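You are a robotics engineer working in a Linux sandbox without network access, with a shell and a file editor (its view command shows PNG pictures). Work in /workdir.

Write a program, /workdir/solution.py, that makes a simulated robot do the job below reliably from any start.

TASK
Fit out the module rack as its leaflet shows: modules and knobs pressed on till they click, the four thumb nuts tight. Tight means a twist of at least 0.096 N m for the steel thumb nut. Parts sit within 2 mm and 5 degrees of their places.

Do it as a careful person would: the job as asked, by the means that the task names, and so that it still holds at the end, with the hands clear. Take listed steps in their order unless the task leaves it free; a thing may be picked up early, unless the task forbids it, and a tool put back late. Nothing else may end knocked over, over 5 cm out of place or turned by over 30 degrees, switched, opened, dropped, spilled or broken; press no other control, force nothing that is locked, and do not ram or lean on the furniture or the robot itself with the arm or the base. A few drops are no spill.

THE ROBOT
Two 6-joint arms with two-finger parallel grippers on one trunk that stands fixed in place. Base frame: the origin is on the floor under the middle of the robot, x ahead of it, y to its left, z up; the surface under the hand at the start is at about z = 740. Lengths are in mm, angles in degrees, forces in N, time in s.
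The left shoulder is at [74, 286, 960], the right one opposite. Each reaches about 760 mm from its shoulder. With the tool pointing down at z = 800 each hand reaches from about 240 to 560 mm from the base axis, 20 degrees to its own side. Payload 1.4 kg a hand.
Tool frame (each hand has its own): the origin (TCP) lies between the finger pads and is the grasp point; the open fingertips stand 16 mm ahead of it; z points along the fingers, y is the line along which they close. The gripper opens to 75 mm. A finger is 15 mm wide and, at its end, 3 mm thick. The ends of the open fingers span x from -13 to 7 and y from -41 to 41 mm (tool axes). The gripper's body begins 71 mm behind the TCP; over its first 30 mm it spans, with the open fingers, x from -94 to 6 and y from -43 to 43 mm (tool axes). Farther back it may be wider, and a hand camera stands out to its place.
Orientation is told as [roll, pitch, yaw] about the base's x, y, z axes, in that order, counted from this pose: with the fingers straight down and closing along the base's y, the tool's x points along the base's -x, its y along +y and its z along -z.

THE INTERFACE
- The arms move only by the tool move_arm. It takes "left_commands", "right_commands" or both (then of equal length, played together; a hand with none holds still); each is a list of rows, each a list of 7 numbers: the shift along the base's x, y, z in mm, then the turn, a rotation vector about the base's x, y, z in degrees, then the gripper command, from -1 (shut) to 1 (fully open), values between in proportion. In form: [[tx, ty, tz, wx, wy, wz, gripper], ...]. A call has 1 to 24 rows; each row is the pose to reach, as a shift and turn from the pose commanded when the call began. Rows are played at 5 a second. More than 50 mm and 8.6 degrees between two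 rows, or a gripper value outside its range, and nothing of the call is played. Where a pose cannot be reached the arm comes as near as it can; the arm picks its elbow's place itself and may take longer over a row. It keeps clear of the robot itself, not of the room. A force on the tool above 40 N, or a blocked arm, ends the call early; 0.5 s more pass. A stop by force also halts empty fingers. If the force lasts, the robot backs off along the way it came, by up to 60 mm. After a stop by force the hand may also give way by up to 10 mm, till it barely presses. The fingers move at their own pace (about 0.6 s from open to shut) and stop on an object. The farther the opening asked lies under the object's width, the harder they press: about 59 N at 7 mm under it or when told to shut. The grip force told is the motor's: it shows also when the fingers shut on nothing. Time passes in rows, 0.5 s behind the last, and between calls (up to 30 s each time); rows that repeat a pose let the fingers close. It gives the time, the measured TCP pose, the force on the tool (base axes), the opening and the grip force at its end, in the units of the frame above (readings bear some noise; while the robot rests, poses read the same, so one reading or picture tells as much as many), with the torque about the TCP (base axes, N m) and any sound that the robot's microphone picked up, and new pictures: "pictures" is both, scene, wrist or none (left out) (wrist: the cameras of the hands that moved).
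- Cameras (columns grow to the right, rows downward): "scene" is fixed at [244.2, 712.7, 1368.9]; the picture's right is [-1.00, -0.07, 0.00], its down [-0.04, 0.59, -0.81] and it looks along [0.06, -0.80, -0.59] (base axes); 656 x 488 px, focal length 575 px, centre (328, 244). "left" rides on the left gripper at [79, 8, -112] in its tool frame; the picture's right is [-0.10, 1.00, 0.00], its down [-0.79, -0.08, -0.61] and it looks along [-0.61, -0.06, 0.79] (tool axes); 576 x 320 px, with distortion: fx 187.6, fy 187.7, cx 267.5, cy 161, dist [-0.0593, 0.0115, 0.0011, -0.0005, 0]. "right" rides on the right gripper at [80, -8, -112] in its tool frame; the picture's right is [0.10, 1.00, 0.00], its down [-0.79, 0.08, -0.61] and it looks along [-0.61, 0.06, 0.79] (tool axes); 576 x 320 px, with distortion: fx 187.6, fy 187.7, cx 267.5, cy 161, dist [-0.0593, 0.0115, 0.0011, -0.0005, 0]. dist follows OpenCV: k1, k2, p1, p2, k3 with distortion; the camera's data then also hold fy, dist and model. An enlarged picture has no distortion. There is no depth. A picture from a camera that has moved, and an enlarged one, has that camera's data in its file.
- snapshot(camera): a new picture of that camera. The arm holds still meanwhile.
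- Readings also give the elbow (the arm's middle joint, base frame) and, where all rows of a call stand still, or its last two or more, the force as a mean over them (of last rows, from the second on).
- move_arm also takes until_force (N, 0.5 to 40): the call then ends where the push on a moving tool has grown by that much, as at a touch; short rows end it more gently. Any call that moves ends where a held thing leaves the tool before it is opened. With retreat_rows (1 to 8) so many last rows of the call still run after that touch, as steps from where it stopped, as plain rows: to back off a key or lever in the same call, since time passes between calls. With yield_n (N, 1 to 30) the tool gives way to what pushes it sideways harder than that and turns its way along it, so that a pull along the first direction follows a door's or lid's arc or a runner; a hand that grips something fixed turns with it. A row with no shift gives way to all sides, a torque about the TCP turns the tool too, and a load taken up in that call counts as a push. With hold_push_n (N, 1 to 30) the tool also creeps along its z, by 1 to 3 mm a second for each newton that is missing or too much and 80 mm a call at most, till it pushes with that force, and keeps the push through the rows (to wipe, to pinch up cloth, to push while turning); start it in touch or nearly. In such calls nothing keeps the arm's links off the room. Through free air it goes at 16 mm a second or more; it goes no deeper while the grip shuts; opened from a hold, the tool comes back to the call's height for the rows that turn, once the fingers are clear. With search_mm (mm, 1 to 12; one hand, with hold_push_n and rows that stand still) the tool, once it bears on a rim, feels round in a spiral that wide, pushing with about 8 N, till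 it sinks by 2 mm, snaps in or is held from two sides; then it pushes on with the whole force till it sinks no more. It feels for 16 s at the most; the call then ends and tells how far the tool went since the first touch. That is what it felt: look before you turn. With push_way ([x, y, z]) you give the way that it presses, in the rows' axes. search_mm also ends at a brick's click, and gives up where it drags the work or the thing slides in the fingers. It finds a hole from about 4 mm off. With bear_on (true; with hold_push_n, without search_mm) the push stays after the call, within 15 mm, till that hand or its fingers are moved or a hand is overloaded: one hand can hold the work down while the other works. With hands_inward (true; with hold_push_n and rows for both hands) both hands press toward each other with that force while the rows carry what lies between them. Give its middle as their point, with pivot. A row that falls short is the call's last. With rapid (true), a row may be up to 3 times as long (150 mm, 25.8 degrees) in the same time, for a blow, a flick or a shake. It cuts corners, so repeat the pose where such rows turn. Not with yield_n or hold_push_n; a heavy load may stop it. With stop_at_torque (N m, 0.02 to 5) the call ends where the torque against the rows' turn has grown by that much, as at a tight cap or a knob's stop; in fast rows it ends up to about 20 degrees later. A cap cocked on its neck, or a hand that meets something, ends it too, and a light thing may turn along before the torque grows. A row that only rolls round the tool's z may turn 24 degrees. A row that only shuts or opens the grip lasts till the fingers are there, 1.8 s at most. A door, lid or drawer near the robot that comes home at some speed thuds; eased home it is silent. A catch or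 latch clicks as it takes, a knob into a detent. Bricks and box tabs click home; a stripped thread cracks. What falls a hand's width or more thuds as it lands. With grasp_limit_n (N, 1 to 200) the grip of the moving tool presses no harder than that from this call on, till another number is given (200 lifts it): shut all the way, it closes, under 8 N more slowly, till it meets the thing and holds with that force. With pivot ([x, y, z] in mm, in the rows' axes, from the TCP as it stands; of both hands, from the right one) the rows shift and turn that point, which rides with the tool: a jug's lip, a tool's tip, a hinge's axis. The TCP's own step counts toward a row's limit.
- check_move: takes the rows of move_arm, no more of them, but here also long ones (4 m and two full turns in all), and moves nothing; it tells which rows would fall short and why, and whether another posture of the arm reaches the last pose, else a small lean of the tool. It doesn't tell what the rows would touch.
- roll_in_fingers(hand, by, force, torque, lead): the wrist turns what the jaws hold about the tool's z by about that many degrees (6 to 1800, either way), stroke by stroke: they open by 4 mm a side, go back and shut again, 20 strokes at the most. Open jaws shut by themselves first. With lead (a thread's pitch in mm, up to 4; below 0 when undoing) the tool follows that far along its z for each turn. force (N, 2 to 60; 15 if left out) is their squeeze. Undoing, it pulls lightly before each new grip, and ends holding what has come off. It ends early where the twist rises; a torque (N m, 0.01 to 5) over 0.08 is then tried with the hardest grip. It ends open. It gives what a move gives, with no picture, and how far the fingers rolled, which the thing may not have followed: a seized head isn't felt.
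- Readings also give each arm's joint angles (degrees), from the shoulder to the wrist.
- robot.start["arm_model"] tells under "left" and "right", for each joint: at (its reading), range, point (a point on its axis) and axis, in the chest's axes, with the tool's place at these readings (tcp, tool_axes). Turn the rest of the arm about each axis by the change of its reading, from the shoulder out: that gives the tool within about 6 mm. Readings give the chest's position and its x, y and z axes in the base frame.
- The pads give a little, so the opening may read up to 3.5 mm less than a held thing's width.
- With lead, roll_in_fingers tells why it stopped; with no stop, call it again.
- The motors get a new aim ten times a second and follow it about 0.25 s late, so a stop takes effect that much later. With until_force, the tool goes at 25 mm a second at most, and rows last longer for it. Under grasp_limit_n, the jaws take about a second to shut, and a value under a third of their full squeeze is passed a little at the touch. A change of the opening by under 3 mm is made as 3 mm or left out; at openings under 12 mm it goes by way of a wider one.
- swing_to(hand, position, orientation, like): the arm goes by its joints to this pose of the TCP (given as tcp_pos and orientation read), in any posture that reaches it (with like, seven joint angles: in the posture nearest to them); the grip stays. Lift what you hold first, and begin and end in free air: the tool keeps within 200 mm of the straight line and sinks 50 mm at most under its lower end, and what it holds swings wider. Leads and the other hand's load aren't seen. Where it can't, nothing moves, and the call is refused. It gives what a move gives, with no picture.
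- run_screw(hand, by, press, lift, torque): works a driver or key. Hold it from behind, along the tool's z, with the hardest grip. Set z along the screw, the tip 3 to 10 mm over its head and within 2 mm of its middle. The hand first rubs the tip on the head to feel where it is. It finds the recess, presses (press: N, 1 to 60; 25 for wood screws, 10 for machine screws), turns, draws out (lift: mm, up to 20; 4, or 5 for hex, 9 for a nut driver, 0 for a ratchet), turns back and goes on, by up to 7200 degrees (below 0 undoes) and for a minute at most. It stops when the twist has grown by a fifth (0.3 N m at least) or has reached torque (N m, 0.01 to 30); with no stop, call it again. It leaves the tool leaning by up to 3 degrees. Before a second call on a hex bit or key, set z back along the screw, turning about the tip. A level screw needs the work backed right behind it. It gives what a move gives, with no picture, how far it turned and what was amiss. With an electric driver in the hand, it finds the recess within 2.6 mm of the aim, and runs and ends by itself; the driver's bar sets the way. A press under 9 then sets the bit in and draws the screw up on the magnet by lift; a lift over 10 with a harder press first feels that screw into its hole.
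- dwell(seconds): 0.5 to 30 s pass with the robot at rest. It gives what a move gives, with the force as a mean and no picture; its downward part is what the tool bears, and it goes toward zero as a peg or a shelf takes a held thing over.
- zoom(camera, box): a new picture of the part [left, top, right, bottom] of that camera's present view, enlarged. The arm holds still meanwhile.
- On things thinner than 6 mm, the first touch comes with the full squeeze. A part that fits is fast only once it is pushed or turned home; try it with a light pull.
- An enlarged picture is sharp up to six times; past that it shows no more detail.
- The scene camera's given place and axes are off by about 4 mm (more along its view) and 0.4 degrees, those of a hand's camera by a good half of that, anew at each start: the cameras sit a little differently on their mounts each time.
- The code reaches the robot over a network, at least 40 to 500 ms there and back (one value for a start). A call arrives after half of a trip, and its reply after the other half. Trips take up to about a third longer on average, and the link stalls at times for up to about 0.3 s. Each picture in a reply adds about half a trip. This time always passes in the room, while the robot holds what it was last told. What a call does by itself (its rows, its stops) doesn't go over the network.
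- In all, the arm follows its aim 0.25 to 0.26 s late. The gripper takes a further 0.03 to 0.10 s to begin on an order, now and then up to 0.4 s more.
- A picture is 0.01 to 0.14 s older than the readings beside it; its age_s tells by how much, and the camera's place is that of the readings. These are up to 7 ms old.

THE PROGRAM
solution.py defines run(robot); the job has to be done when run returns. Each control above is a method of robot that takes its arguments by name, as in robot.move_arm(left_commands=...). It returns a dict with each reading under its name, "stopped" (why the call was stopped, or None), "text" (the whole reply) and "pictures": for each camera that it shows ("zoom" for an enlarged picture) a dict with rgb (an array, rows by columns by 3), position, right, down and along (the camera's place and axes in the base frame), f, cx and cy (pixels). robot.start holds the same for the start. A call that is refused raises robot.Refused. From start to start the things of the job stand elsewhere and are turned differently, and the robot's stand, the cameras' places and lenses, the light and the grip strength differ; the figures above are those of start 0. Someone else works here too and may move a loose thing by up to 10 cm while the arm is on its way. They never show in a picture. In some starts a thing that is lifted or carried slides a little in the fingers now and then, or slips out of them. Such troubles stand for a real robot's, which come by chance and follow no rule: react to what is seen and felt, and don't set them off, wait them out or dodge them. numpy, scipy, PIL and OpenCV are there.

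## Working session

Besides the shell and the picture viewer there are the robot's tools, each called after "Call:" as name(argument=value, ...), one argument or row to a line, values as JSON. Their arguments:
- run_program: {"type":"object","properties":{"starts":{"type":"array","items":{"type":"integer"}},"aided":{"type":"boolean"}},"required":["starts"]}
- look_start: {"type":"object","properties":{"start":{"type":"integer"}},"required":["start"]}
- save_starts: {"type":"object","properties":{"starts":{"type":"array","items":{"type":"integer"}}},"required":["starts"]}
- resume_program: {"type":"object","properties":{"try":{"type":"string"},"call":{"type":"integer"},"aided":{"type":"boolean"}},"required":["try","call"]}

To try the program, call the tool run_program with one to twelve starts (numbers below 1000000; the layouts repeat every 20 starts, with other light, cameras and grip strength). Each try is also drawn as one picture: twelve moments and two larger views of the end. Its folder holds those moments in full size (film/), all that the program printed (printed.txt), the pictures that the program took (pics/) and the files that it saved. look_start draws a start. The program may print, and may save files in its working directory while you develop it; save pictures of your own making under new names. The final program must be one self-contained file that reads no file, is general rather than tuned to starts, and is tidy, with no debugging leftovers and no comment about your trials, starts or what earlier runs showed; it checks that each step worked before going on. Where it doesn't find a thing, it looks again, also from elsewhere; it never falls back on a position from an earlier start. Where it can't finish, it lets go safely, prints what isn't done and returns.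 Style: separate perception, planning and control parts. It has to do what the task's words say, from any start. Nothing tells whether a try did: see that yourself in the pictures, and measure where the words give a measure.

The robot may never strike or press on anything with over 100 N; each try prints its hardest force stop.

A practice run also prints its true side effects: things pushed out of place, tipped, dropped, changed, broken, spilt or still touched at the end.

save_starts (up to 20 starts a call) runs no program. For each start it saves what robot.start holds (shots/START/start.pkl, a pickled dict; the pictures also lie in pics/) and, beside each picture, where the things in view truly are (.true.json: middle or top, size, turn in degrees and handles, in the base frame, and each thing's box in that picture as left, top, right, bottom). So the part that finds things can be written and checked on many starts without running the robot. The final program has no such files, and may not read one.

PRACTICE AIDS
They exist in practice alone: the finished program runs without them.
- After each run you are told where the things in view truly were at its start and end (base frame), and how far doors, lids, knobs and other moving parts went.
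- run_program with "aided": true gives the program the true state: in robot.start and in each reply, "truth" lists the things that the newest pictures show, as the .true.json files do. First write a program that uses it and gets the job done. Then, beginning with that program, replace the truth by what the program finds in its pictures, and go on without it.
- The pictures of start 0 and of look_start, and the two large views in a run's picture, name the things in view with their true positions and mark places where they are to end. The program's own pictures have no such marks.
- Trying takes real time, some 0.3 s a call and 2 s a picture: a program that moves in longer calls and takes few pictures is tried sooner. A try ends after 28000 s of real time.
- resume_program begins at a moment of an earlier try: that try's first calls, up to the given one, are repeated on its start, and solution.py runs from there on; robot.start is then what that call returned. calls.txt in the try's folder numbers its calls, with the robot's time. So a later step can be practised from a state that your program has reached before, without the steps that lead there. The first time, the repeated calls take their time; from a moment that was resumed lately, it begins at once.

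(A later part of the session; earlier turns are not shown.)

```bash
cd /workdir; cat src/p7_arm.py src/p8_scout.py
```

```text
# ======================================================================================================
# Control: arms and cameras
# ======================================================================================================

class Setback(Exception):
    """A step did not work out; it may be tried anew."""


def tool_reading(reply, hand):
    turn = Rotation.from_euler("xyz", reply[f"{hand}_orientation"], degrees=True).as_matrix()
    return pose(reply[f"{hand}_tcp_pos"], turn @ TOOL_DOWN)


class Arm:
    """Moves one hand to true poses, making up for the arm's errors and for the friction in its joints."""

    FRICTION = np.array([0.3, 0.7, 0.55, 0.45, 0.45, 0.4]) * DEG     # how far a joint trails its command
    STIFFNESS = np.array([80, 80, 80, 10, 10, 10]) * 1e3             # N mm for each radian that it is held back
    WIDEST, FULL_GRIP = 75.0, 200.0

    def __init__(self, robot, world, hand):
        self.robot, self.world, self.hand, self.errors = robot, world, hand, world.errors[hand]
        self.white = None
        self.grip = 1.0
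        self.sounds = []
        self.read(robot.start)
        self.aim = self.q.copy()            # the joint angles last commanded
        self.aim_known = True
        self.slack = np.zeros(6)            # the middle of the range of commands over which each joint sticks

    @property
    def q(self):
        return self.world.joints[self.hand]

    @property
    def pose(self):
        return self.world.pose(self.hand)

    def call(self, name, **arguments):
        try:
            return getattr(self.robot, name)(**arguments)
        except self.robot.Refused as refusal:
            raise Setback(f"{name} was refused: {refusal}") from refusal

    def read(self, reply):
        self.reply, self.opening = reply, reply[f"{self.hand}_opening"]
        self.sounds.append(str(reply.get("heard") or ""))
        self.note(tool_reading(reply, self.hand))

    def note(self, reading):
        q = joints_for(self.hand, reading)
        if np.isnan(q).any():
            told = np.array(self.reply[f"{self.hand}_joint angles"]) - [0, 0, 0, 90, 0, 90, 0]
            q = told[[0, 1, 3, 4, 5, 6]] * [-SIDE[self.hand], 1, 1, 1, SIDE[self.hand], -SIDE[self.hand]] * DEG
        self.world.arm_moved(self.hand, q)

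    def clicked(self):
        """Whether something has clicked home since this was last asked."""
        sounds, self.sounds = " ".join(self.sounds), []
        return "snap" in sounds or "click" in sounds

    def send(self, aims, **options):
        """Plays joint commands as rows."""
        pace = 3.0 if options.get("rapid") else 1.35
        aims = [q for a, b in zip([self.aim, *aims], aims) for q in joint_steps(self.hand, [a, b], pace) or [b]]
        for first in range(0, len(aims), 24):
            origin, batch = forward(self.hand, self.aim), aims[first:first + 24]
            twists = [twist_to(origin, forward(self.hand, q)) for q in batch]
            rows = [[float(v) for v in (*twist[:3], *twist[3:] / DEG, self.grip)] for twist in twists]
            self.read(self.call("move_arm", **{f"{self.hand}_commands": rows}, **options))
            trouble = self.reply["stopped"] or next((self.reply[key] for key in self.reply if "reach" in key), None)
            if trouble:
                self.aim, self.aim_known = self.q + self.slack, False
                raise Setback(f"the {self.hand} arm stopped: {trouble}")
            self.aim = batch[-1]

    def regain_aim(self):
        """After a stop the commanded pose is unknown; a swing to where the hand is makes it known again."""
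        q = np.clip(self.q, JOINT_LOW, JOINT_HIGH)
        T = forward(self.hand, q)
        turn = Rotation.from_matrix(T[:3, :3] @ TOOL_DOWN.T).as_euler("xyz", degrees=True)
        with contextlib.suppress(Setback):
            self.read(self.call("swing_to", hand=self.hand, position=T[:3, 3].tolist(), orientation=turn.tolist(),
                                like=self.reply[f"{self.hand}_joint angles"]))
            self.aim, self.aim_known, self.slack = q, True, np.zeros(6)

    def leads(self, path):
        """The commands that make the joints follow a path of readings in spite of their friction."""
        lead, aims = np.clip(self.aim - self.q - self.slack, -self.FRICTION, self.FRICTION), []
        for before, q in zip([self.q, *path], path):
            lead = np.clip(lead + 4 * (q - before), -self.FRICTION, self.FRICTION)
            aims.append(q + self.slack + lead)
        return aims

    def follow(self, path, wait=0, free=True, **options):
        """Goes along a path of readings, after some rows of rest. In free air it learns how the joints trail."""
        if len(path) == 0:
            return
        before, aims = self.q, self.leads(path)
        self.send([self.aim] * wait + aims + aims[-1:], **options)
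        if free:
            moved = (np.abs(self.q - before) > 0.08 * DEG) & (np.abs(aims[-1] - path[-1] - self.slack) > 0.99 * self.FRICTION)
            slack, trail = self.slack + 0.5 * moved * (path[-1] - self.q), self.aim - self.q
            self.slack = np.clip(np.clip(slack, trail - 1.4 * self.FRICTION, trail + 1.4 * self.FRICTION), -4 * DEG, 4 * DEG)

    def joints_at(self, T):
        q = self.errors.joints(T, self.world.sense[self.hand])
        if joint_room(q) < -2 * DEG:
            raise Setback(f"the {self.hand} arm does not reach that pose")
        return q

    def line(self, start, T, pace):
        """Readings along the straight line between two true poses, pace mm a row."""
        twist = twist_to(start, T)
        count = int(np.ceil(max(np.linalg.norm(twist[:3]) / pace, np.linalg.norm(twist[3:]) / (3 * DEG), 1)))
        return [self.joints_at(nudged(start, twist * k / count)) for k in range(1, count + 1)]

    def go(self, T, pace=10.0, free=True):
        self.follow(self.line(self.pose, T, pace), free=free)

    def settle(self, T, within, tries):
        """Goes to a pose again as long as it is missed by more than so many mm."""
        for _ in range(tries):
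            if np.linalg.norm((self.pose - T)[:3, 3]) > within:
                self.go(T)

    def dip(self, T, rise, depth):
        """Lifts the hand to rise above a pose and lets it down gently, at most to depth below it."""
        top = shifted(T, rise * EZ)
        up = self.line(self.pose, top, 8.0)
        self.follow(up + up[-1:] + self.line(top, shifted(T, -depth * EZ), 3.5), free=False)

    def press(self, T, point, *forces):
        """Pushes down at a point with about so many N in turn, while something keeps the tool near a pose."""
        q = self.joints_at(T)
        reach = lever(point - T[:3, 3]) @ jacobian(self.hand, q)
        give = reach[2] * (1 / self.STIFFNESS + self.errors.values[ArmErrors.FLEX] / 1000)
        goals = [q + self.slack - force * give for force in forces]
        self.send([aim for a, b in zip([self.aim, *goals], goals) for aim in (*np.linspace(a, b, 4)[1:], b, b)])

    def points(self):
        """Points on the hand and on what it holds."""
        held, width = self.world.held(self.hand), max(self.opening, (self.grip + 1) / 2 * self.WIDEST)
        return np.vstack([hand_points(self.world.mount(self.hand), width), *([carry(held.local, held.shape.skin)] if held else [])])

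    def above(self, T):
        """The pose straight over another from which the hand can travel, or the highest that the arm reaches."""
        lift = terrain_of(self.world).lift_needed(T[None], self.points())[0]
        for height in np.linspace(max(lift, 0), 0, 12):
            if joint_room(self.errors.joints(shifted(T, height * EZ))) > 0:
                break
        return shifted(T, height * EZ)

    def rise(self):
        top = self.above(self.pose)
        if top[2, 3] > self.pose[2, 3] + 8:
            start = shifted(self.pose, min(20, top[2, 3] - self.pose[2, 3]) * EZ)
            self.follow(self.line(self.pose, start, 7.0) + self.line(start, top, 20.0))
        if not self.aim_known:
            self.regain_aim()

    def travel(self, T):
        """Goes to a true pose over everything in the way."""
        self.travel_by_joints(self.joints_at(T))

    def travel_by_joints(self, goal):
        self.rise()
        self.follow(plan_way(self.errors, terrain_of(self.world), self.q, goal, self.points()))

    def park(self):
        goal = PARKED * [SIDE[self.hand], 1, 1, 1, 1, 1]
        if np.abs(goal - self.q).max() > 5 * DEG:
            self.travel_by_joints(goal)

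    def open_to(self, width):
        """Sets the opening that the fingers take from the next row on."""
        self.grip = float(np.clip(2 * width / self.WIDEST - 1, -1, 1))

    def work_fingers(self, width, rows=4):
        self.open_to(width)
        self.send([self.aim] * rows, grasp_limit_n=self.FULL_GRIP)

    def snapshot(self):
        data = self.call("snapshot", camera=self.hand)["pictures"][self.hand]
        if self.white is None:
            self.white = white_of(data["rgb"])
        return self.take_in(data)

    def zoom(self, towards, times):
        """An enlarged picture round a direction, given as tangents of angles from the camera's axis."""
        lens = self.robot.start["pictures"][self.hand]
        size = np.array(lens["rgb"].shape[1::-1])
        half = size / (2 * times)
        middle = np.clip([lens["cx"], lens["cy"]] + lens["f"] * towards * (1 - 0.05 * min(towards @ towards, 2)),
                         half, size - half)
        box = [int(v) for v in (*middle - half, *middle + half)]
        return self.take_in(self.call("zoom", camera=self.hand, box=box)["pictures"]["zoom"])

    def take_in(self, data):
        self.note(camera_pose(data) @ inverse(self.world.mounts[self.hand]))
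        picture = Picture(data, self.white)
        picture.T, picture.hand = self.world.camera(self.hand), (hand_shape(self.opening), self.pose)
        return picture


# ======================================================================================================
# Control: looking for things
# ======================================================================================================

class Scout:
    """Leads the hands' cameras to where they find the things, and keeps the estimates fresh."""

    OVERLOOKS = [(370, 90, -15, 12), (400, 170, -40, 15), (330, 20, -35, 18), (420, 120, 15, 15)]     # x, y, yaw, tilt
    HINT, LIKELY, CERTAIN = 0.27, 0.42, 0.55        # shares of a thing's edges that have to be found

    def __init__(self, world, arms):
        self.world, self.arms, self.hand = world, arms, HANDS[0]
        self.rng = np.random.default_rng(0)
        self.album = []                 # survey pictures, taken since anything was last moved
        self.refuted = []               # places that looked like a part from afar, but not from close by

    def use(self, hand):
        """Clears the bench of the other arm."""
        for other, arm in self.arms.items():
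            if other != hand:
                arm.park()
        self.hand = hand
        return self.arms[hand]

    def observe(self, arm, picture):
        scores = self.world.observe(picture, arm.hand, arm.opening)
        for thing in scores:
            score = max(score for part, score in scores.items() if part is thing or (part.parent is thing and part.fitted))
            if picture.f > 1.2 * np.linalg.norm(self.world.middle(thing) - picture.eye):
                thing.doubts = thing.doubts + 1 if score < 0.7 * POOR_MATCH else 0
        return scores

    def look(self, arm, point, times):
        """Takes in an enlarged picture round a point; returns it, and how well the things in it matched."""
        local = carry(inverse(self.world.camera(arm.hand)), point)
        picture = arm.zoom(local[:2] / local[2], times)
        return picture, self.observe(arm, picture)

    def viewpoints(self, hand, centre, low, high, count=2500):
        return Viewpoints(self.world, terrain_of(self.world), hand, centre + low, centre + high, count, self.rng)

    def best_viewpoint(self, centre, low, high, rate):
        """Of the poses with a camera in a box, the one that is rated best: its hand and pose."""
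        options = [(0.0, None, None)]
        for hand in HANDS:
            views = self.viewpoints(hand, centre, low, high)
            if len(views.poses):
                rating = rate(views) * views.nearness * (1.0 if hand == self.hand else 0.65)
                options.append((rating.max(), hand, views.poses[rating.argmax()]))
        return max(options, key=lambda option: option[0])[1:]

    def go_to_look(self, hand, T):
        arm = self.use(hand)
        arm.rise()
        arm.open_to(LOOKING_WIDTH)
        arm.travel(T)
        return arm

    # ---- Tying the arms to the room

    def prepare(self, scene):
        world = self.world
        for picture in self.overviews(scene):
            fit = find_rack(world, picture)
            if fit and fit.score > self.LIKELY:
                break
        else:
            raise Setback("the rack is not to be seen")
        world.site = pose((*fit.T[:2, 3], BOARD_Z), rots(2, np.arctan2(fit.T[1, 0], fit.T[0, 0])))
        world.put(world.rack, world.site, spread((40, 40, 0.1), (0.05, 0.05, 8)))
        for hand in HANDS:
            self.calibrate(hand, 4)
            world.site = world.pose(world.rack)
        world.anchor(world.board)

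    def overviews(self, scene):
        """Pictures in which to look for the rack: that of the fixed camera first, then wide ones from the hands."""
        picture = Picture(scene, white_of(scene["rgb"]))
        picture.hand = STAND, np.eye(4)
        yield picture
        for hand, (x, y, yaw, tilt) in itertools.product(HANDS, self.OVERLOOKS):
            side = SIDE[hand]
            yield self.go_to_look(hand, pose((x, y * side, 1010), tool_axes(yaw * side * DEG, tilt * DEG))).snapshot()

    def calibrate(self, hand, count):
        """Looks at the rack from so many postures, which ties this arm's readings to the room."""
        sighted = 0
        for _ in range(count + 5):
            sighted += self.sight_rack(self.go_to_look(hand, self.telling_view(hand)))
            if sighted == count:
                return
        raise Setback(f"the {hand} hand does not see the rack")

    def telling_view(self, hand):
        """Of some poses from which the whole rack is seen, the one in which the arm's errors are least known."""
        world, rack = self.world, self.world.pose(self.world.rack)
        views = self.viewpoints(hand, rack[:3, 3], [-280, -300, 230], [120, 300, 350], 4000)
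        corners = carry(rack, [(x, y, STUD_TOP) for x in (-70, 70) for y in (-98, 98)])
        usable = np.argsort(-np.minimum(views.worth(corners, WIDE_WINDOW).min(1), 0.25), kind="stable")[:25]
        rates = np.zeros((len(usable), 6, len(world.P)))
        for rate, q, T in zip(rates, views.joints[usable], views.poses[usable]):
            rate[:, world.arm_slot[hand]] = lever(rack[:3, 3] - T[:3, 3]) @ world.errors[hand].rate(q, 0.0)
        rates = (rates - world.rate(world.rack)) * np.repeat([1, 150], 3)[:, None]
        return views.poses[usable[((rates @ world.P) * rates).sum((1, 2)).argmax()]]

    def sight_rack(self, arm):
        """Finds the rack afresh in a wide picture; tells whether it was there."""
        world, wide = self.world, arm.snapshot()
        for near in (world.pose(world.rack), None):
            fit = find_rack(world, wide, near)
            if fit and fit.score > self.CERTAIN:
                break
        else:
            return False
        world.seen_at(arm.hand, world.rack, inverse(wide.T) @ fit.T, 4 * fit.covariance + spread(1, 0.3))
        self.observe(arm, wide)
        if not world.board.found:
            guess = world.pose(world.rack) @ pose((-60, 0, 0))
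            level = best_guesses(world.board.shape, [guess], world.solids(), [wide], 40, 1)[0]
            world.put(world.board, level, spread((5, 5, 0.1), (0.05, 0.05, 1)))
        self.look(arm, world.middle(world.rack), 2)
        return True

    def regain_bearings(self):
        """Allows for a rack that has moved and for arms that are not where they are thought to be."""
        self.world.loosen(self.world.rack, (30, 30, 0), (0, 0, 8))
        for hand in HANDS:
            self.world.doubt_arm(hand)
            self.calibrate(hand, 3)

    # ---- Searching

    def take_stock(self):
        """Finds all the parts, so that no hand runs into one; what is not plain from afar is looked at closely."""
        parts = self.world.parts
        for views in ((8, 12), (0, 4), (0, 3)):
            self.search(parts, len(parts), views)
            for thing in parts:
                if thing.found and not thing.sure and thing.score < (0.8 if thing.kind == "nut" else 0.65):
                    self.examine(thing)

    def search(self, wanted, count, views):
        """Surveys the bench, least seen places first, till so many of the wanted things are found."""
        world, unread, tried = self.world, list(self.album), []
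        for taken in itertools.count():
            for picture in self.album[-1:]:
                self.spot_modules(picture)
            done = taken == views[1]
            while unread and (done or all(module.found for module in world.modules.values())):
                self.spot_small_parts(unread.pop(), tried)
            if done or (taken >= views[0] and sum(thing.plain for thing in wanted) >= count):
                return
            picture = self.survey([thing for thing in wanted if not thing.plain])
            self.album.append(picture)
            unread.append(picture)

    def survey(self, missing):
        """Takes the picture that best shows the places where the missing things may still be."""
        world, terrain = self.world, terrain_of(self.world)
        x, y = (np.arange(low + 12, high - 5, 20) for low, high in SEARCH_AREA.T)
        places = carry(world.site, [(a, b, 0) for a in x for b in y])
        places[:, 2] = world.floor(places) + 8
        places = places[terrain.at(places) < places[:, 2] + 12]
        odds = np.ones(len(places))
        for thing in missing:
            if thing.last_place is not None:
                odds += 30 * np.exp(-(np.linalg.norm((places - thing.last_place)[:, :2], axis=1) / 110) ** 4)
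        for picture in self.album:
            odds *= 1 - 0.97 * np.minimum(1.3 * terrain.shown(picture, places), 1)
        hand, T = self.best_viewpoint(world.site[:3, 3], [-280, -380, 190], [160, 380, 330],
                                      lambda views: views.worth(places, SURVEY_WINDOW) @ odds)
        if hand is None:
            raise Setback("no hand gets to a place from which to search")
        arm = self.go_to_look(hand, T)
        picture = arm.zoom(SURVEY_WINDOW.mean(0), 2)
        self.observe(arm, picture)
        return picture

    def spot_modules(self, picture):
        """A patch of a module's colour that does not show enough of it gets a look of its own."""
        world = self.world
        for module in world.modules.values():
            place = None if module.found else module_spot(world, picture, module.colour)
            if place is None or self.is_refuted(place, 20) or self.accept(Verdict(world, [module], place, [picture], 35), self.LIKELY):
                continue
            closer = self.view_of(place, 70, 2, [])
            again = module_spot(world, closer, module.colour) if closer else None
            if again is None or not self.accept(Verdict(world, [module], again, [closer], 40), self.LIKELY):
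                self.refuted.append(place)

    def spot_small_parts(self, picture, tried):
        world = self.world
        for _, place, colours in sorted(small_spots(world, picture), key=lambda spot: -spot[0] - 5 * bool(spot[2]))[:14]:
            things = [knob for knob in world.knobs if knob.colour in colours]
            things = things or [min(world.nuts, key=lambda nut: nut.score + nut.sure)]
            things = [thing for thing in things if not thing.sure]
            if things and not self.is_refuted(place, 10) and sum(np.linalg.norm(place - spot) < 9 for spot in tried) < 3:
                tried.append(place)
                verdict = Verdict(world, things, place, self.album, 8)
                if verdict.score and verdict.merit > verdict.thing.score:
                    self.accept(verdict, self.HINT if colours else self.LIKELY)

    def is_refuted(self, place, within):
        return any(np.linalg.norm((place - spot)[:2]) < within for spot in self.refuted)

    def accept(self, verdict, least):
        """Takes a thing to lie as the verdict says, if it matches well enough and nothing else lies there."""
        world = self.world
        if verdict.score <= least:
            return False
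        thing, middle = verdict.thing, carry(verdict.fit.T, verdict.thing.shape.middle)
        rivals = [other for other in world.parts
                  if other.loose and other is not thing and np.linalg.norm(world.middle(other) - middle) < 12]
        if any(other.sure or other.score > verdict.merit - 0.05 for other in rivals):
            return False
        for other in rivals:
            world.forget(other)
        world.put(thing, verdict.fit.T, verdict.fit.covariance + spread((1.2, 1.2, 0), (0, 0, 0.5)))
        thing.score = verdict.merit
        return True

    def view_of(self, place, radius, times, earlier):
        """A close picture of a place, from another side than the earlier ones; None if no camera gets there."""
        def rate(views):
            rays = unit(views.eyes - place)
            rating = views.worth(place + level_shifts(radius, radius), CLOSE_WINDOW).mean(1) ** 2
            rating *= 1 - 0.9 * np.maximum(rays[:, 2] - 0.7, 0)
            for picture in earlier:
                rating *= np.minimum(np.linalg.norm(rays - unit(picture.eye - place), axis=1), 1.0)
            return rating / np.linalg.norm(views.eyes - place, axis=1)

        hand, T = self.best_viewpoint(place, [-230, -230, 150], [200, 230, 270], rate)
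        return self.look(self.go_to_look(hand, T), place, times)[0] if hand else None

    def examine(self, thing):
        """Looks closely at where a thing is thought to lie, from more sides till it is clear what lies there and how."""
        world, place, pictures = self.world, self.world.middle(thing), []
        rivals = [other for other in world.knobs if other.colour == thing.colour and not other.sure and thing.round]
        least_looks = 1 + thing.plain
        world.forget(thing)
        for count in range(1, 5):
            picture = self.view_of(place, 6, 4, pictures) if thing.round else self.view_of(place, 45, 2, pictures)
            if picture is None:
                break
            pictures.append(picture)
            verdict = Verdict(world, rivals or [thing], place, pictures, 12 if thing.round else 25)
            clear = verdict.lead > (0.1, 0.07, 0.055, 0.03)[count - 1]
            if clear and self.accept(verdict, self.CERTAIN - (0.015 if thing.kind == "nut" else 0.04) * (count - 1)):
                verdict.thing.sure = True
                return
            if verdict.score < 0.15 + 0.07 * count and count >= least_looks:
                break
        self.refuted.append(place)
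        self.album = [picture for picture in self.album if not picture.holds(picture.project(place)[0])]

    def locate(self, things):
        """One of these things, once it is known where and how it lies, and where the modules are."""
        world, modules = self.world, list(self.world.modules.values())
        for _ in range(6):
            for thing in world.parts:
                if thing.loose and thing.doubts > 1:
                    self.examine(thing)
            if not all(module.found for module in modules):
                self.search(modules, len(modules), (0, 6))
            if not any(thing.plain for thing in things):
                self.search(things, 1, (0, 3 if len(self.album) > 9 else 10))
            found = [thing for thing in things if thing.found]
            if not found:
                break
            thing = max(found, key=lambda thing: (not thing.loose, thing.sure, thing.plain, world.middle(thing)[1]))
            if thing.sure:
                return thing
            self.examine(thing)
        self.album, self.refuted = [], []
        raise Setback(f"the {things[0]} is not to be seen")

    # ---- Keeping track

    def confirm(self, arm, thing, times):
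        """Refines the place of a loose thing from over it, and makes sure that it and the modules have not moved."""
        world = self.world
        world.loosen(thing, (0.7, 0.7, 0), (0, 0, 0.7))
        if self.look(arm, world.middle(thing), times)[1].get(thing, 1.0) < POOR_MATCH:
            thing.sure = False
            raise Setback(f"the {thing} is not as it was last seen")
        if any(module.loose and module.doubts > 1 for module in world.modules.values()):
            raise Setback("a module is not where it was last seen")

    def track(self, arm, thing, point, times):
        """Refines the pose of a held thing, which may have slid, and of what is to be seen round a point."""
        world = self.world
        world.loosen(thing, (0.1, 0.1, 0.7), 0.4)
        picture, scores = self.look(arm, point, times)
        if scores.get(thing, 0.0) < self.CERTAIN:
            fit = find_held(world, thing, picture)
            if fit and fit.score > max(scores.get(thing, 0.0) + 0.08, self.LIKELY):
                world.put(thing, inverse(arm.pose) @ fit.T, spread(0.3, 0.7), arm.hand)
                world.loosen(thing, (0.3, 0.3, 2), 1)
                scores = self.observe(arm, picture)
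        return scores
```

```bash
cd /workdir; cat src/p5_terrain.py; cat tmp/sn.py; cat tmp/pl.py; cat tmp/q.py
```

```text
# ======================================================================================================
# Planning: free room, ways and viewpoints
# ======================================================================================================

STAND_FRONT, STAND_TOP = 160.0, 858.0


def stand_shape():
    """The robot's platform and the feet of its arms, in the base frame."""
    shape = Shape().box((0, STAND_FRONT), (-436, 436), (TABLE_Z, STAND_TOP), "dark")
    for hand in HANDS:
        shape.cylinder(*arm_base(hand)[:2], 62, (TABLE_Z, 1020), "dark")
    return shape.done()


def bench_shape():
    """Room left to the other things on the bench, in the frame of the site: leaflets, shirts, walls and boxes."""
    shape = Shape().block((150, 450, -700, 300, -10), (310, 450, -700, 300, 270), "any")
    shape.box((-245, 160), (-700, -355), (-10, 32), "any").box((-240, -100), (357, 700), (-10, 42), "any")
    shape.box((-600, 450), (-850, -650), (-10, 900), "any").box((350, 600), (-700, 800), (-10, 900), "any")
    return shape.box((-100, 70), (372, 700), (-10, 57), "any").box((70, 450), (355, 700), (-10, 68), "any").done(200)


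STAND, BENCH = stand_shape(), bench_shape()
FINGER_POINTS = np.vstack([finger_blocks(Shape(), 0, [1], slice(3, 6)).done().surface(4.0),
                           finger_blocks(Shape(), 0, [1], slice(0, 4)).done().surface(7.0)])
BODY_POINTS = np.vstack([Shape().box((-98, 10), (-47, 47), (-95, -67), "dark").done().surface(12.0),
                         Shape().cylinder(-44, 0, 34, (-200, -100), "dark").done().surface(25.0),
                         Shape().box((-10, 70), (-10, 14), (-130, -112), "dark").done().surface(12.0)])
CAMERA_POINTS = Shape().box((-14, 14), (-14, 14), (-25, 3), "dark").done().surface(9.0)


def hand_points(mount, opening):
    """Points on the outside of a hand, in its tool frame; the body and the camera are given some reserve."""
    finger = FINGER_POINTS + opening / 2 * EY
    return np.vstack([finger, finger * [1, -1, 1], BODY_POINTS, carry(mount, CAMERA_POINTS)])


class Terrain:
    """A map of heights. What lies above it can be reached from straight overhead."""

    CELL, CORNER, CELLS = 2.0, np.array([0.0, -700.0]), np.array([500, 700])
    MARGINS = (1.0, 2.5, 4.5, 7.0, 10.0)
    reliefs = {}            # for each shape: the pose at which it was last mapped, the cells, and its heights there

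    def __init__(self, solids):
        self.height = np.full(self.CELLS, TABLE_Z, np.float32)
        for shape, T in solids:
            cells, heights = self.relief(shape, T)
            self.height[cells] = np.maximum(self.height[cells], heights)
        self.grown = []
        for margin in self.MARGINS:
            offsets = np.arange(-5, 6) * self.CELL
            disc = np.hypot(offsets, offsets[:, None]) <= margin + self.CELL / 2
            self.grown.append(cv2.dilate(self.height, disc.astype(np.uint8)))

    def relief(self, shape, T):
        outline, known = carry(T, shape.skin), self.reliefs.get(shape)
        if known is None or np.abs(carry(known[0], shape.skin) - outline).max() > 0.2 + shape.radius / 250:
            low, high = self.cells(outline.min(0) - self.CELL), self.cells(outline.max(0) + self.CELL)
            cells, sky = np.s_[low[0]:high[0] + 1, low[1]:high[1] + 1], carry(T, shape.middle) + 1e6 * EZ
            ground = self.CORNER + (np.mgrid[cells].reshape(2, -1).T + 0.5) * self.CELL
            rays = unit(np.c_[ground, np.full(len(ground), BOARD_Z)] - sky)
            heights = [sky[2] + some[:, 2] * shape.hits(carry(inverse(T), sky), some @ T[:3, :3])[0]
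                       for some in np.array_split(rays, 1 + len(rays) // 5000)]
            known = self.reliefs[shape] = T, cells, np.concatenate(heights).reshape(self.height[cells].shape)
        return known[1:]

    def cells(self, points):
        index = np.clip(((points[..., :2] - self.CORNER) / self.CELL).astype(int), 0, self.CELLS - 1)
        return index[..., 0], index[..., 1]

    def at(self, points):
        return self.height[self.cells(points)]

    def room(self, poses, points):
        """For each pose of a body given by points: the widest margin that it keeps sideways, 0 if it collides."""
        room = np.zeros(len(poses))
        for first in range(0, len(poses), 400):
            placed = carry_all(poses[first:first + 400], points)
            (i, j), z = self.cells(placed), placed[..., 2]
            body, point = np.nonzero(self.grown[-1][i, j] >= z)
            i, j, z, kept = i[body, point], j[body, point], z[body, point], room[first:first + 400]
            kept[:] = self.MARGINS[-1]
            for narrower, grown in reversed(list(zip((0, *self.MARGINS), self.grown))):
                kept[body[grown[i, j] >= z]] = narrower
        return room

    def lift_needed(self, poses, points):
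        """How far each pose lies too low for travel, which passes over any loose thing, known or not."""
        placed = carry_all(poses, points)
        return (np.maximum(self.grown[-1][self.cells(placed)], BOARD_Z + 70) + 15 - placed[..., 2]).max(1)

    def sight(self, eyes, targets):
        """How well each target is seen from its eye, from 0 to 1: near, steep and unhidden is best."""
        rays = eyes - targets
        range_, slant = np.linalg.norm(rays, axis=1), rays / np.maximum(rays[:, 2:], 1.0)
        worth = np.clip(rays[:, 2] / range_ / 0.6, 0, 1) ** 2 / (1 + (range_ / 330) ** 4)
        worth *= targets[:, 0] + (STAND_TOP - targets[:, 2]) * slant[:, 0] > STAND_FRONT + 20
        for rise in (14, 24, 36, 48, 58, 68, 85, 97):
            points = targets + rise * slant
            worth *= self.at(points) < points[:, 2]
        return worth

    def shown(self, picture, targets):
        """How well a picture shows each target."""
        pixels, depth = picture.project(targets)
        beside_hand = cast(picture.eye, unit(targets - picture.eye), [picture.hand])[1] < 0
        return self.sight(picture.eye, targets) * (picture.holds(pixels, 10) & (depth > 0) & beside_hand)


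def terrain_of(world, but=(), extra=()):
    held = [thing for thing in world.things if thing.parent in HANDS]
    solids = [(STAND, np.eye(4)), *world.solids([*but, *held]), *extra]
    return Terrain(solids + ([(BENCH, world.site)] if world.rack.found else []))


HIGH_POSTURE = np.array([0, 0, 76]) * DEG
PARKED = np.array([42, -25, 15, 84, 0, 0]) * DEG


def joint_steps(hand, waypoints, pace=1.0):
    """Cuts a way through joint space into steps that each fit in one row."""
    path = []
    for a, b in zip(waypoints, waypoints[1:]):
        twists = np.array([jacobian(hand, a + share * (b - a)) @ (b - a) for share in (0, 0.5, 1)])
        count = max(np.linalg.norm(twists[:, :3], axis=1).max() / 32,
                    np.linalg.norm(twists[:, 3:], axis=1).max() / (6 * DEG))
        path += list(np.linspace(a, b, int(np.ceil(count / pace)) + 1)[1:])
    return path


def plan_way(errors, terrain, start, goal, points):
    """Readings that lead from start to goal, raising the hand on the way as far as it has to."""
    ways = []
    for share in (0, 0.15, 0.3, 0.5, 0.75, 1):
        a, b = start.copy(), goal.copy()
        for q in (a, b):
            q[1:4] += share * (HIGH_POSTURE - q[1:4])
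        path = joint_steps(errors.hand, [start, a, b, goal])
        knots = np.array([start, *path])
        samples = np.vstack([knots, (knots[1:] + knots[:-1]) / 2])
        tools = np.array([errors.tool(q, 0.0) for q in samples])
        low, ends = terrain.lift_needed(tools, points), [0, len(path)]
        away = np.linalg.norm(tools[:, None, :2, 3] - tools[ends, :2, 3], axis=2)
        ways.append((np.maximum(low - np.maximum(low[ends] + 2 - 0.4 * away, 0).max(1), 0).sum(), path))
        if ways[-1][0] == 0:
            break
    return min(ways, key=lambda way: way[0])[1]


LOOKING_WIDTH = 24.0                                           # the opening at which the fingers hide least
SURVEY_WINDOW = np.array([[-0.74, -0.84], [0.74, -0.03]])      # what a survey picture covers, in tangents of angles
CLOSE_WINDOW = np.array([[-0.9, -0.7], [0.9, -0.15]])          # where a thing may lie for a close look
WIDE_WINDOW = np.array([[-1.1, -0.78], [1.1, 0.15]])           # where the rack may lie in a whole picture


class Viewpoints:
    """A random choice of poses that a hand can take, with its camera in a box."""

    def __init__(self, world, terrain, hand, low, high, count, rng):
        eyes, mount = rng.uniform(low, high, (count, 3)), world.mount(hand)
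        heading = np.arctan2(*(eyes - arm_base(hand))[:, 1::-1].T)
        axes = tool_axes(heading + rng.uniform(-105, 105, count) * DEG, rng.uniform(-35, 35, count) * DEG)
        poses = poses_of(eyes - axes @ mount[:3, 3], axes)
        joints = world.errors[hand].rough_joints(poses)
        poses = poses[(joint_room(joints) > 3 * DEG) & (joints[:, 0] * SIDE[hand] > -76 * DEG)]
        self.poses = poses[terrain.lift_needed(poses, hand_points(mount, 40)[::7]) < -5]
        self.joints = world.errors[hand].rough_joints(self.poses)
        self.nearness = np.exp(-np.abs(self.joints - world.joints[hand]).max(1) / 8)
        self.hand, self.terrain, self.cameras = hand, terrain, self.poses @ mount
        self.eyes = self.cameras[:, :3, 3]

    def worth(self, targets, window):
        """How well each pose (rows) shows each target (columns) within a window of its picture."""
        local = (targets - self.eyes[:, None]) @ self.cameras[:, :3, :3]
        flat = local[..., :2] / np.maximum(local[..., 2:], 1.0)
        i, j = np.nonzero(((flat > window[0]) & (flat < window[1])).all(-1))
        worth = np.zeros(flat.shape[:2])
        worth[i, j] = self.terrain.sight(self.eyes[i], targets[j])
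        return worth
exec(open('/workdir/tmp/pl.py').read().split("if __name__=='__main__':\n  for s")[0])

def finger_spans(points, margin):
    """Of points in the frames of tools (rows): where each finger first meets them, if it is larger by a margin."""
    x, y, z = np.moveaxis(points, -1, 0)
    covered = (z < FINGERTIP_Z + 1.5 * margin) & (x < FINGER[-1, 1] + margin) & (x > np.interp(z, FINGER[:, 4], FINGER[:, 0]) - margin)
    return np.where(covered, y, 99.0), np.where(covered, y, -99.0)

def rate_snatches(world, terrain, thing, hand, tools, skin):
    costs = effort(world, hand, tools, 26)
    for axes in thing.misses:
        costs += 5 * np.exp(2 * ((tools[:, :3, :3] * axes).sum((1, 2)) - 3))
    tools, costs = tools[np.isfinite(costs)], costs[np.isfinite(costs)]
    points = (skin - tools[:, None, :3, 3]) @ tools[:, :3, :3]
    (low, high), sure, outer = (finger_spans(points, margin) for margin in (0.0, -2.5, 2.0))
    weights = np.exp(np.array([low.min(1, keepdims=True) - low, high - high.max(1, keepdims=True)]) / 0.7)
    contacts = (weights[..., None] * points).sum(2) / weights.sum(2)[..., None]
    width, centre = high.max(1) - low.min(1), contacts.mean(0)
    loss = width - sure[1].max(1) + sure[0].min(1)
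    skew_ = np.linalg.norm((contacts[1] - contacts[0])[:, ::2], axis=1) / np.maximum(width, 1)
    lever_ = np.linalg.norm(((world.middle(thing) - tools[:, :3, 3] - np.einsum('nij,nj->ni', tools[:, :3, :3], centre)))[:, :2], axis=1)
    opening = np.ceil(np.maximum(outer[1].max(1) - centre[:, 1], centre[:, 1] - outer[0].min(1)) * 2 / 4) * 4 + 8
    costs = costs + loss ** 2 / 2 + (skew_ / 0.3) ** 2 + (lever_ / 15) ** 2
    costs[(width < 6) | (opening > 75) | (costs > 40)] = np.inf
    tools = shifted(tools, centre[:, 1:2] * tools[:, :3, 1])
    for o in np.unique(opening[np.isfinite(costs)]):
        same = opening == o
        for stride in (ROUGH, 1):
            c = crowded(costs[same], world, terrain, hand, tools[same], o, stride)
            costs[same] = c if stride == 1 else np.where(np.isfinite(c), costs[same], np.inf)
    return [(costs[k], tools[k], width[k], opening[k], loss[k], skew_[k], lever_[k]) for k in np.argsort(costs)[:20] if np.isfinite(costs[k])]

def snatch(world, thing, hand, rng):
    terrain, T = terrain_of(world), world.pose(thing)
    skin = carry(T, thing.shape.surface(2.0 if thing.round else 4.0)); found = []
    for round_ in range(12):
        n = 2500 if thing.round else 1000
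        if len(found) < 20 or round_ < 4:
            heading = rng.uniform(0, 2 * np.pi, n)
            axes = rots(2, heading) @ rots(1, np.arccos(rng.uniform(STEEPEST, 1, n))) @ rots(2, rng.uniform(0, 2 * np.pi, n)) @ TOOL_DOWN
            anchors = carry(T, thing.shape.middle + rng.uniform(-1, 1, (n, 3)) * np.minimum((thing.shape.high - thing.shape.low) * 0.35, 30))
            tools = poses_of(anchors - axes @ GRIP_POINT, axes)
        else: tools = np.zeros((0, 4, 4))
        if found:
            tools = np.vstack([tools, [nudged(found[k % len(found)][1], rng.normal(0, 1, 6) * np.repeat([1.5, 4 * DEG], 3)) for k in range(400)]])
        found = sorted(found + rate_snatches(world, terrain, thing, hand, tools, skin), key=lambda f: f[0])[:20]
    return found
def hpose(T): return 'yaw%.0f tilt%.0f roll%.0f' % (np.arctan2(-T[0, 1], T[1, 1]) / DEG, np.arcsin(-T[2, 0]) / DEG, np.arcsin(T[2, 1]) / DEG)
def staged(s,kind,near):
    w=true_world(s); th=min((t for t in w.parts if t.found and t.kind==kind),key=lambda t:np.linalg.norm(w.middle(t)[:2]-near))
    if kind!='module':
        for c in COLOURS: w.put(w.modules[c],seat_of(w,w.modules[c],c).local,np.eye(6),w.rack)
    return w,th
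CASES=[(0,'small',(170,267)),(7,'large',(638,50)),(13,'nut',(627,-15)),(14,'nut',(643,-72)),(15,'nut',(592,-7)),(2,'nut',(577,18)),(18,'module',(613,-158)),(13,'module',(619,301)),(12,'module',(601,-302))]
if __name__=='__main__':
  for s,kind,near in CASES:
    w,th=staged(s,kind,near)
    if s==18: T=w.pose(th); w.put(th,pose(w.middle(th),rots(2,np.pi))@pose(-w.middle(th))@T,np.eye(6))
    for h in HANDS:
        t0=time.time(); f=snatch(w,th,h,np.random.default_rng(0))
        for c,T,wd,op,loss,sk,lv in f[:1]: print(s,th,h,'cost %.1f'%c,hpose(T),'w%.1f/%.0f loss %.1f skew %.2f lever %.0f'%(wd,op,loss,sk,lv),'room',terrain_of(w).room(T[None],hand_points(w.mount(h),op)),'effort',effort(w,h,T[None],26),'cpu %.1f'%(time.time()-t0))
        if not f: print(s,th,h,'none cpu %.1f'%(time.time()-t0))
exec(open('/workdir/tmp/t4.py').read().split("if __name__")[0])
def true_world(s,variant=0):
    st=pickle.load(open(f'/workdir/shots/{s}/start.pkl','rb'))
    w=World({h:inverse(readpose(st,h))@camera_pose(st['pictures'][h]) for h in HANDS})
    for h in HANDS: w.arm_moved(h,PARKED*[SIDE[h],1,1,1,1,1])
    c=np.eye(6)*1e-4; w.put(w.rack,pose((*RACKS[s],750)),c); w.site=w.pose(w.rack); w.put(w.board,pose((RACKS[s][0]-60,RACKS[s][1],750)),c); nuts=iter(w.nuts)
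    for t in truth_of(s):
        n=t['name'].split()
        if n[-1]=='module': th=w.modules[n[0]]; R=rots(2,(t['yaw']+90)*DEG)@rots(0,-t['tilt']*DEG)
        elif n[-1] in('knob','nut'):
            th=next(nuts) if n[-1]=='nut' else [k for k in w.knobs if (k.kind,k.colour)==(n[0],n[1])][0]
            yaw=t['yaw']+90*variant
            if 20<t['tilt']<60: yaw=(-90 if abs(t['centre'][0]-RACKS[s][0]+225)<15 else 0)
            R=rots(2,yaw*DEG)@rots(0,t['tilt']*DEG)
        else: continue
        T=pose(np.array(t['centre'])-R@th.shape.middle,R); w.put(th,T,c)
    return w
def desc(m):
    g=m.grasp; R=g.tool[:3,:3]; T=m.target@inverse(g.held)
    return f"{g.hand[0]}{m.cost:.0f}(t{np.arcsin(-R[2,0])/DEG:.0f} r{np.arcsin(R[2,1])/DEG:.0f} w{g.width:.0f}+{g.opening-g.width:.0f}>t{np.arcsin(-T[2,0])/DEG:.0f}{'' if m.final else ' @%d,%d'%tuple(m.target[:2,3])+'a%d'%round(np.arccos(np.clip(m.target[2,2],-1,1))/DEG)})"
if __name__=='__main__':
  for s in map(int,sys.argv[2:]):
    w=true_world(s,int(sys.argv[1])); rng=np.random.default_rng(0); hand='left'; t0=time.time(); out=[]; n=0
    jobs=[(w.modules[c],c) for c in COLOURS]+list(zip(sorted(w.nuts,key=lambda n:-w.pose(n)[1,3] if n.found else 0),COLOURS))+[(k,k.colour) for k in w.knobs]
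    for th,c in jobs:
        if not th.found: out.append(f'{th}:unknown'); continue
        seat=seat_of(w,th,c); d=[]; p0=w.middle(th)
        if not seat.base.found or (seat.base is not w.rack and not seat.base.fitted): continue
        for k in range(4):
            m=Planner(w,th,seat,hand).next_move()
            if m is None: d.append('NONE'); break
            d.append(desc(m)); hand=m.grasp.hand; n+=1
            if m.final: w.put(th,seat.local,np.eye(6),seat.base); th.fitted=True; break
            r=min(rests(th),key=lambda r:np.abs(r.turn[2]-m.target[2,:3]).sum()); w.put(th,resting(th.shape,m.target[:3,:3]@r.turn.T@r.settled,carry(m.target,th.shape.middle),750),np.eye(6))
        if th.kind=='nut' and th.fitted:
            r=plan_strokes(w,th,seat)
            if r is None or len(r[1])<11: d.append('strokes %s'%(r and len(r[1])))
        if len(d)>1 or m is None or m.cost>8: out.append(f'{th}{p0.round().astype(int)}: '+' '.join(d))
    print(s,RACKS[s],'moves',n,'cpu %.0f'%(time.time()-t0)); print('\n'.join('    '+o for o in out),flush=True)
exec(open('/workdir/tmp/sn.py').read().split("if __name__=='__main__':\n  for s,kind")[0])
import re
def traced_world(run,upto):
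    s=int(run.split('start')[1])%20; w=true_world(s); return w
w=true_world(19)
for t in w.modules.values(): print(t,carry(inverse(w.site),w.middle(t)),w.pose(t)[:3,2])
th=w.modules['red']; seat=seat_of(w,th,'red')
for yaw in (0,180):
  for roll in (88,-88):
    R=rots(2,yaw*DEG)@rots(0,roll*DEG)
    if R[1,2]>0: continue
    w.put(th,resting(th.shape,R,carry(w.site,[2,-262.5,0]),750),np.eye(6))
    P=Planner(w,th,seat,'right'); m=P.next_move(); print(yaw,roll,desc(m))
    for g in P.grasps('right')[:60]: print('   ',hpose(g.tool),'%.1f w%.0f'%(g.cost,g.width),end=';')
    m=P.best_move([P.grasps(h) for h in HANDS],P.goals(1),False); print('\n one stop',m and desc(m))
```

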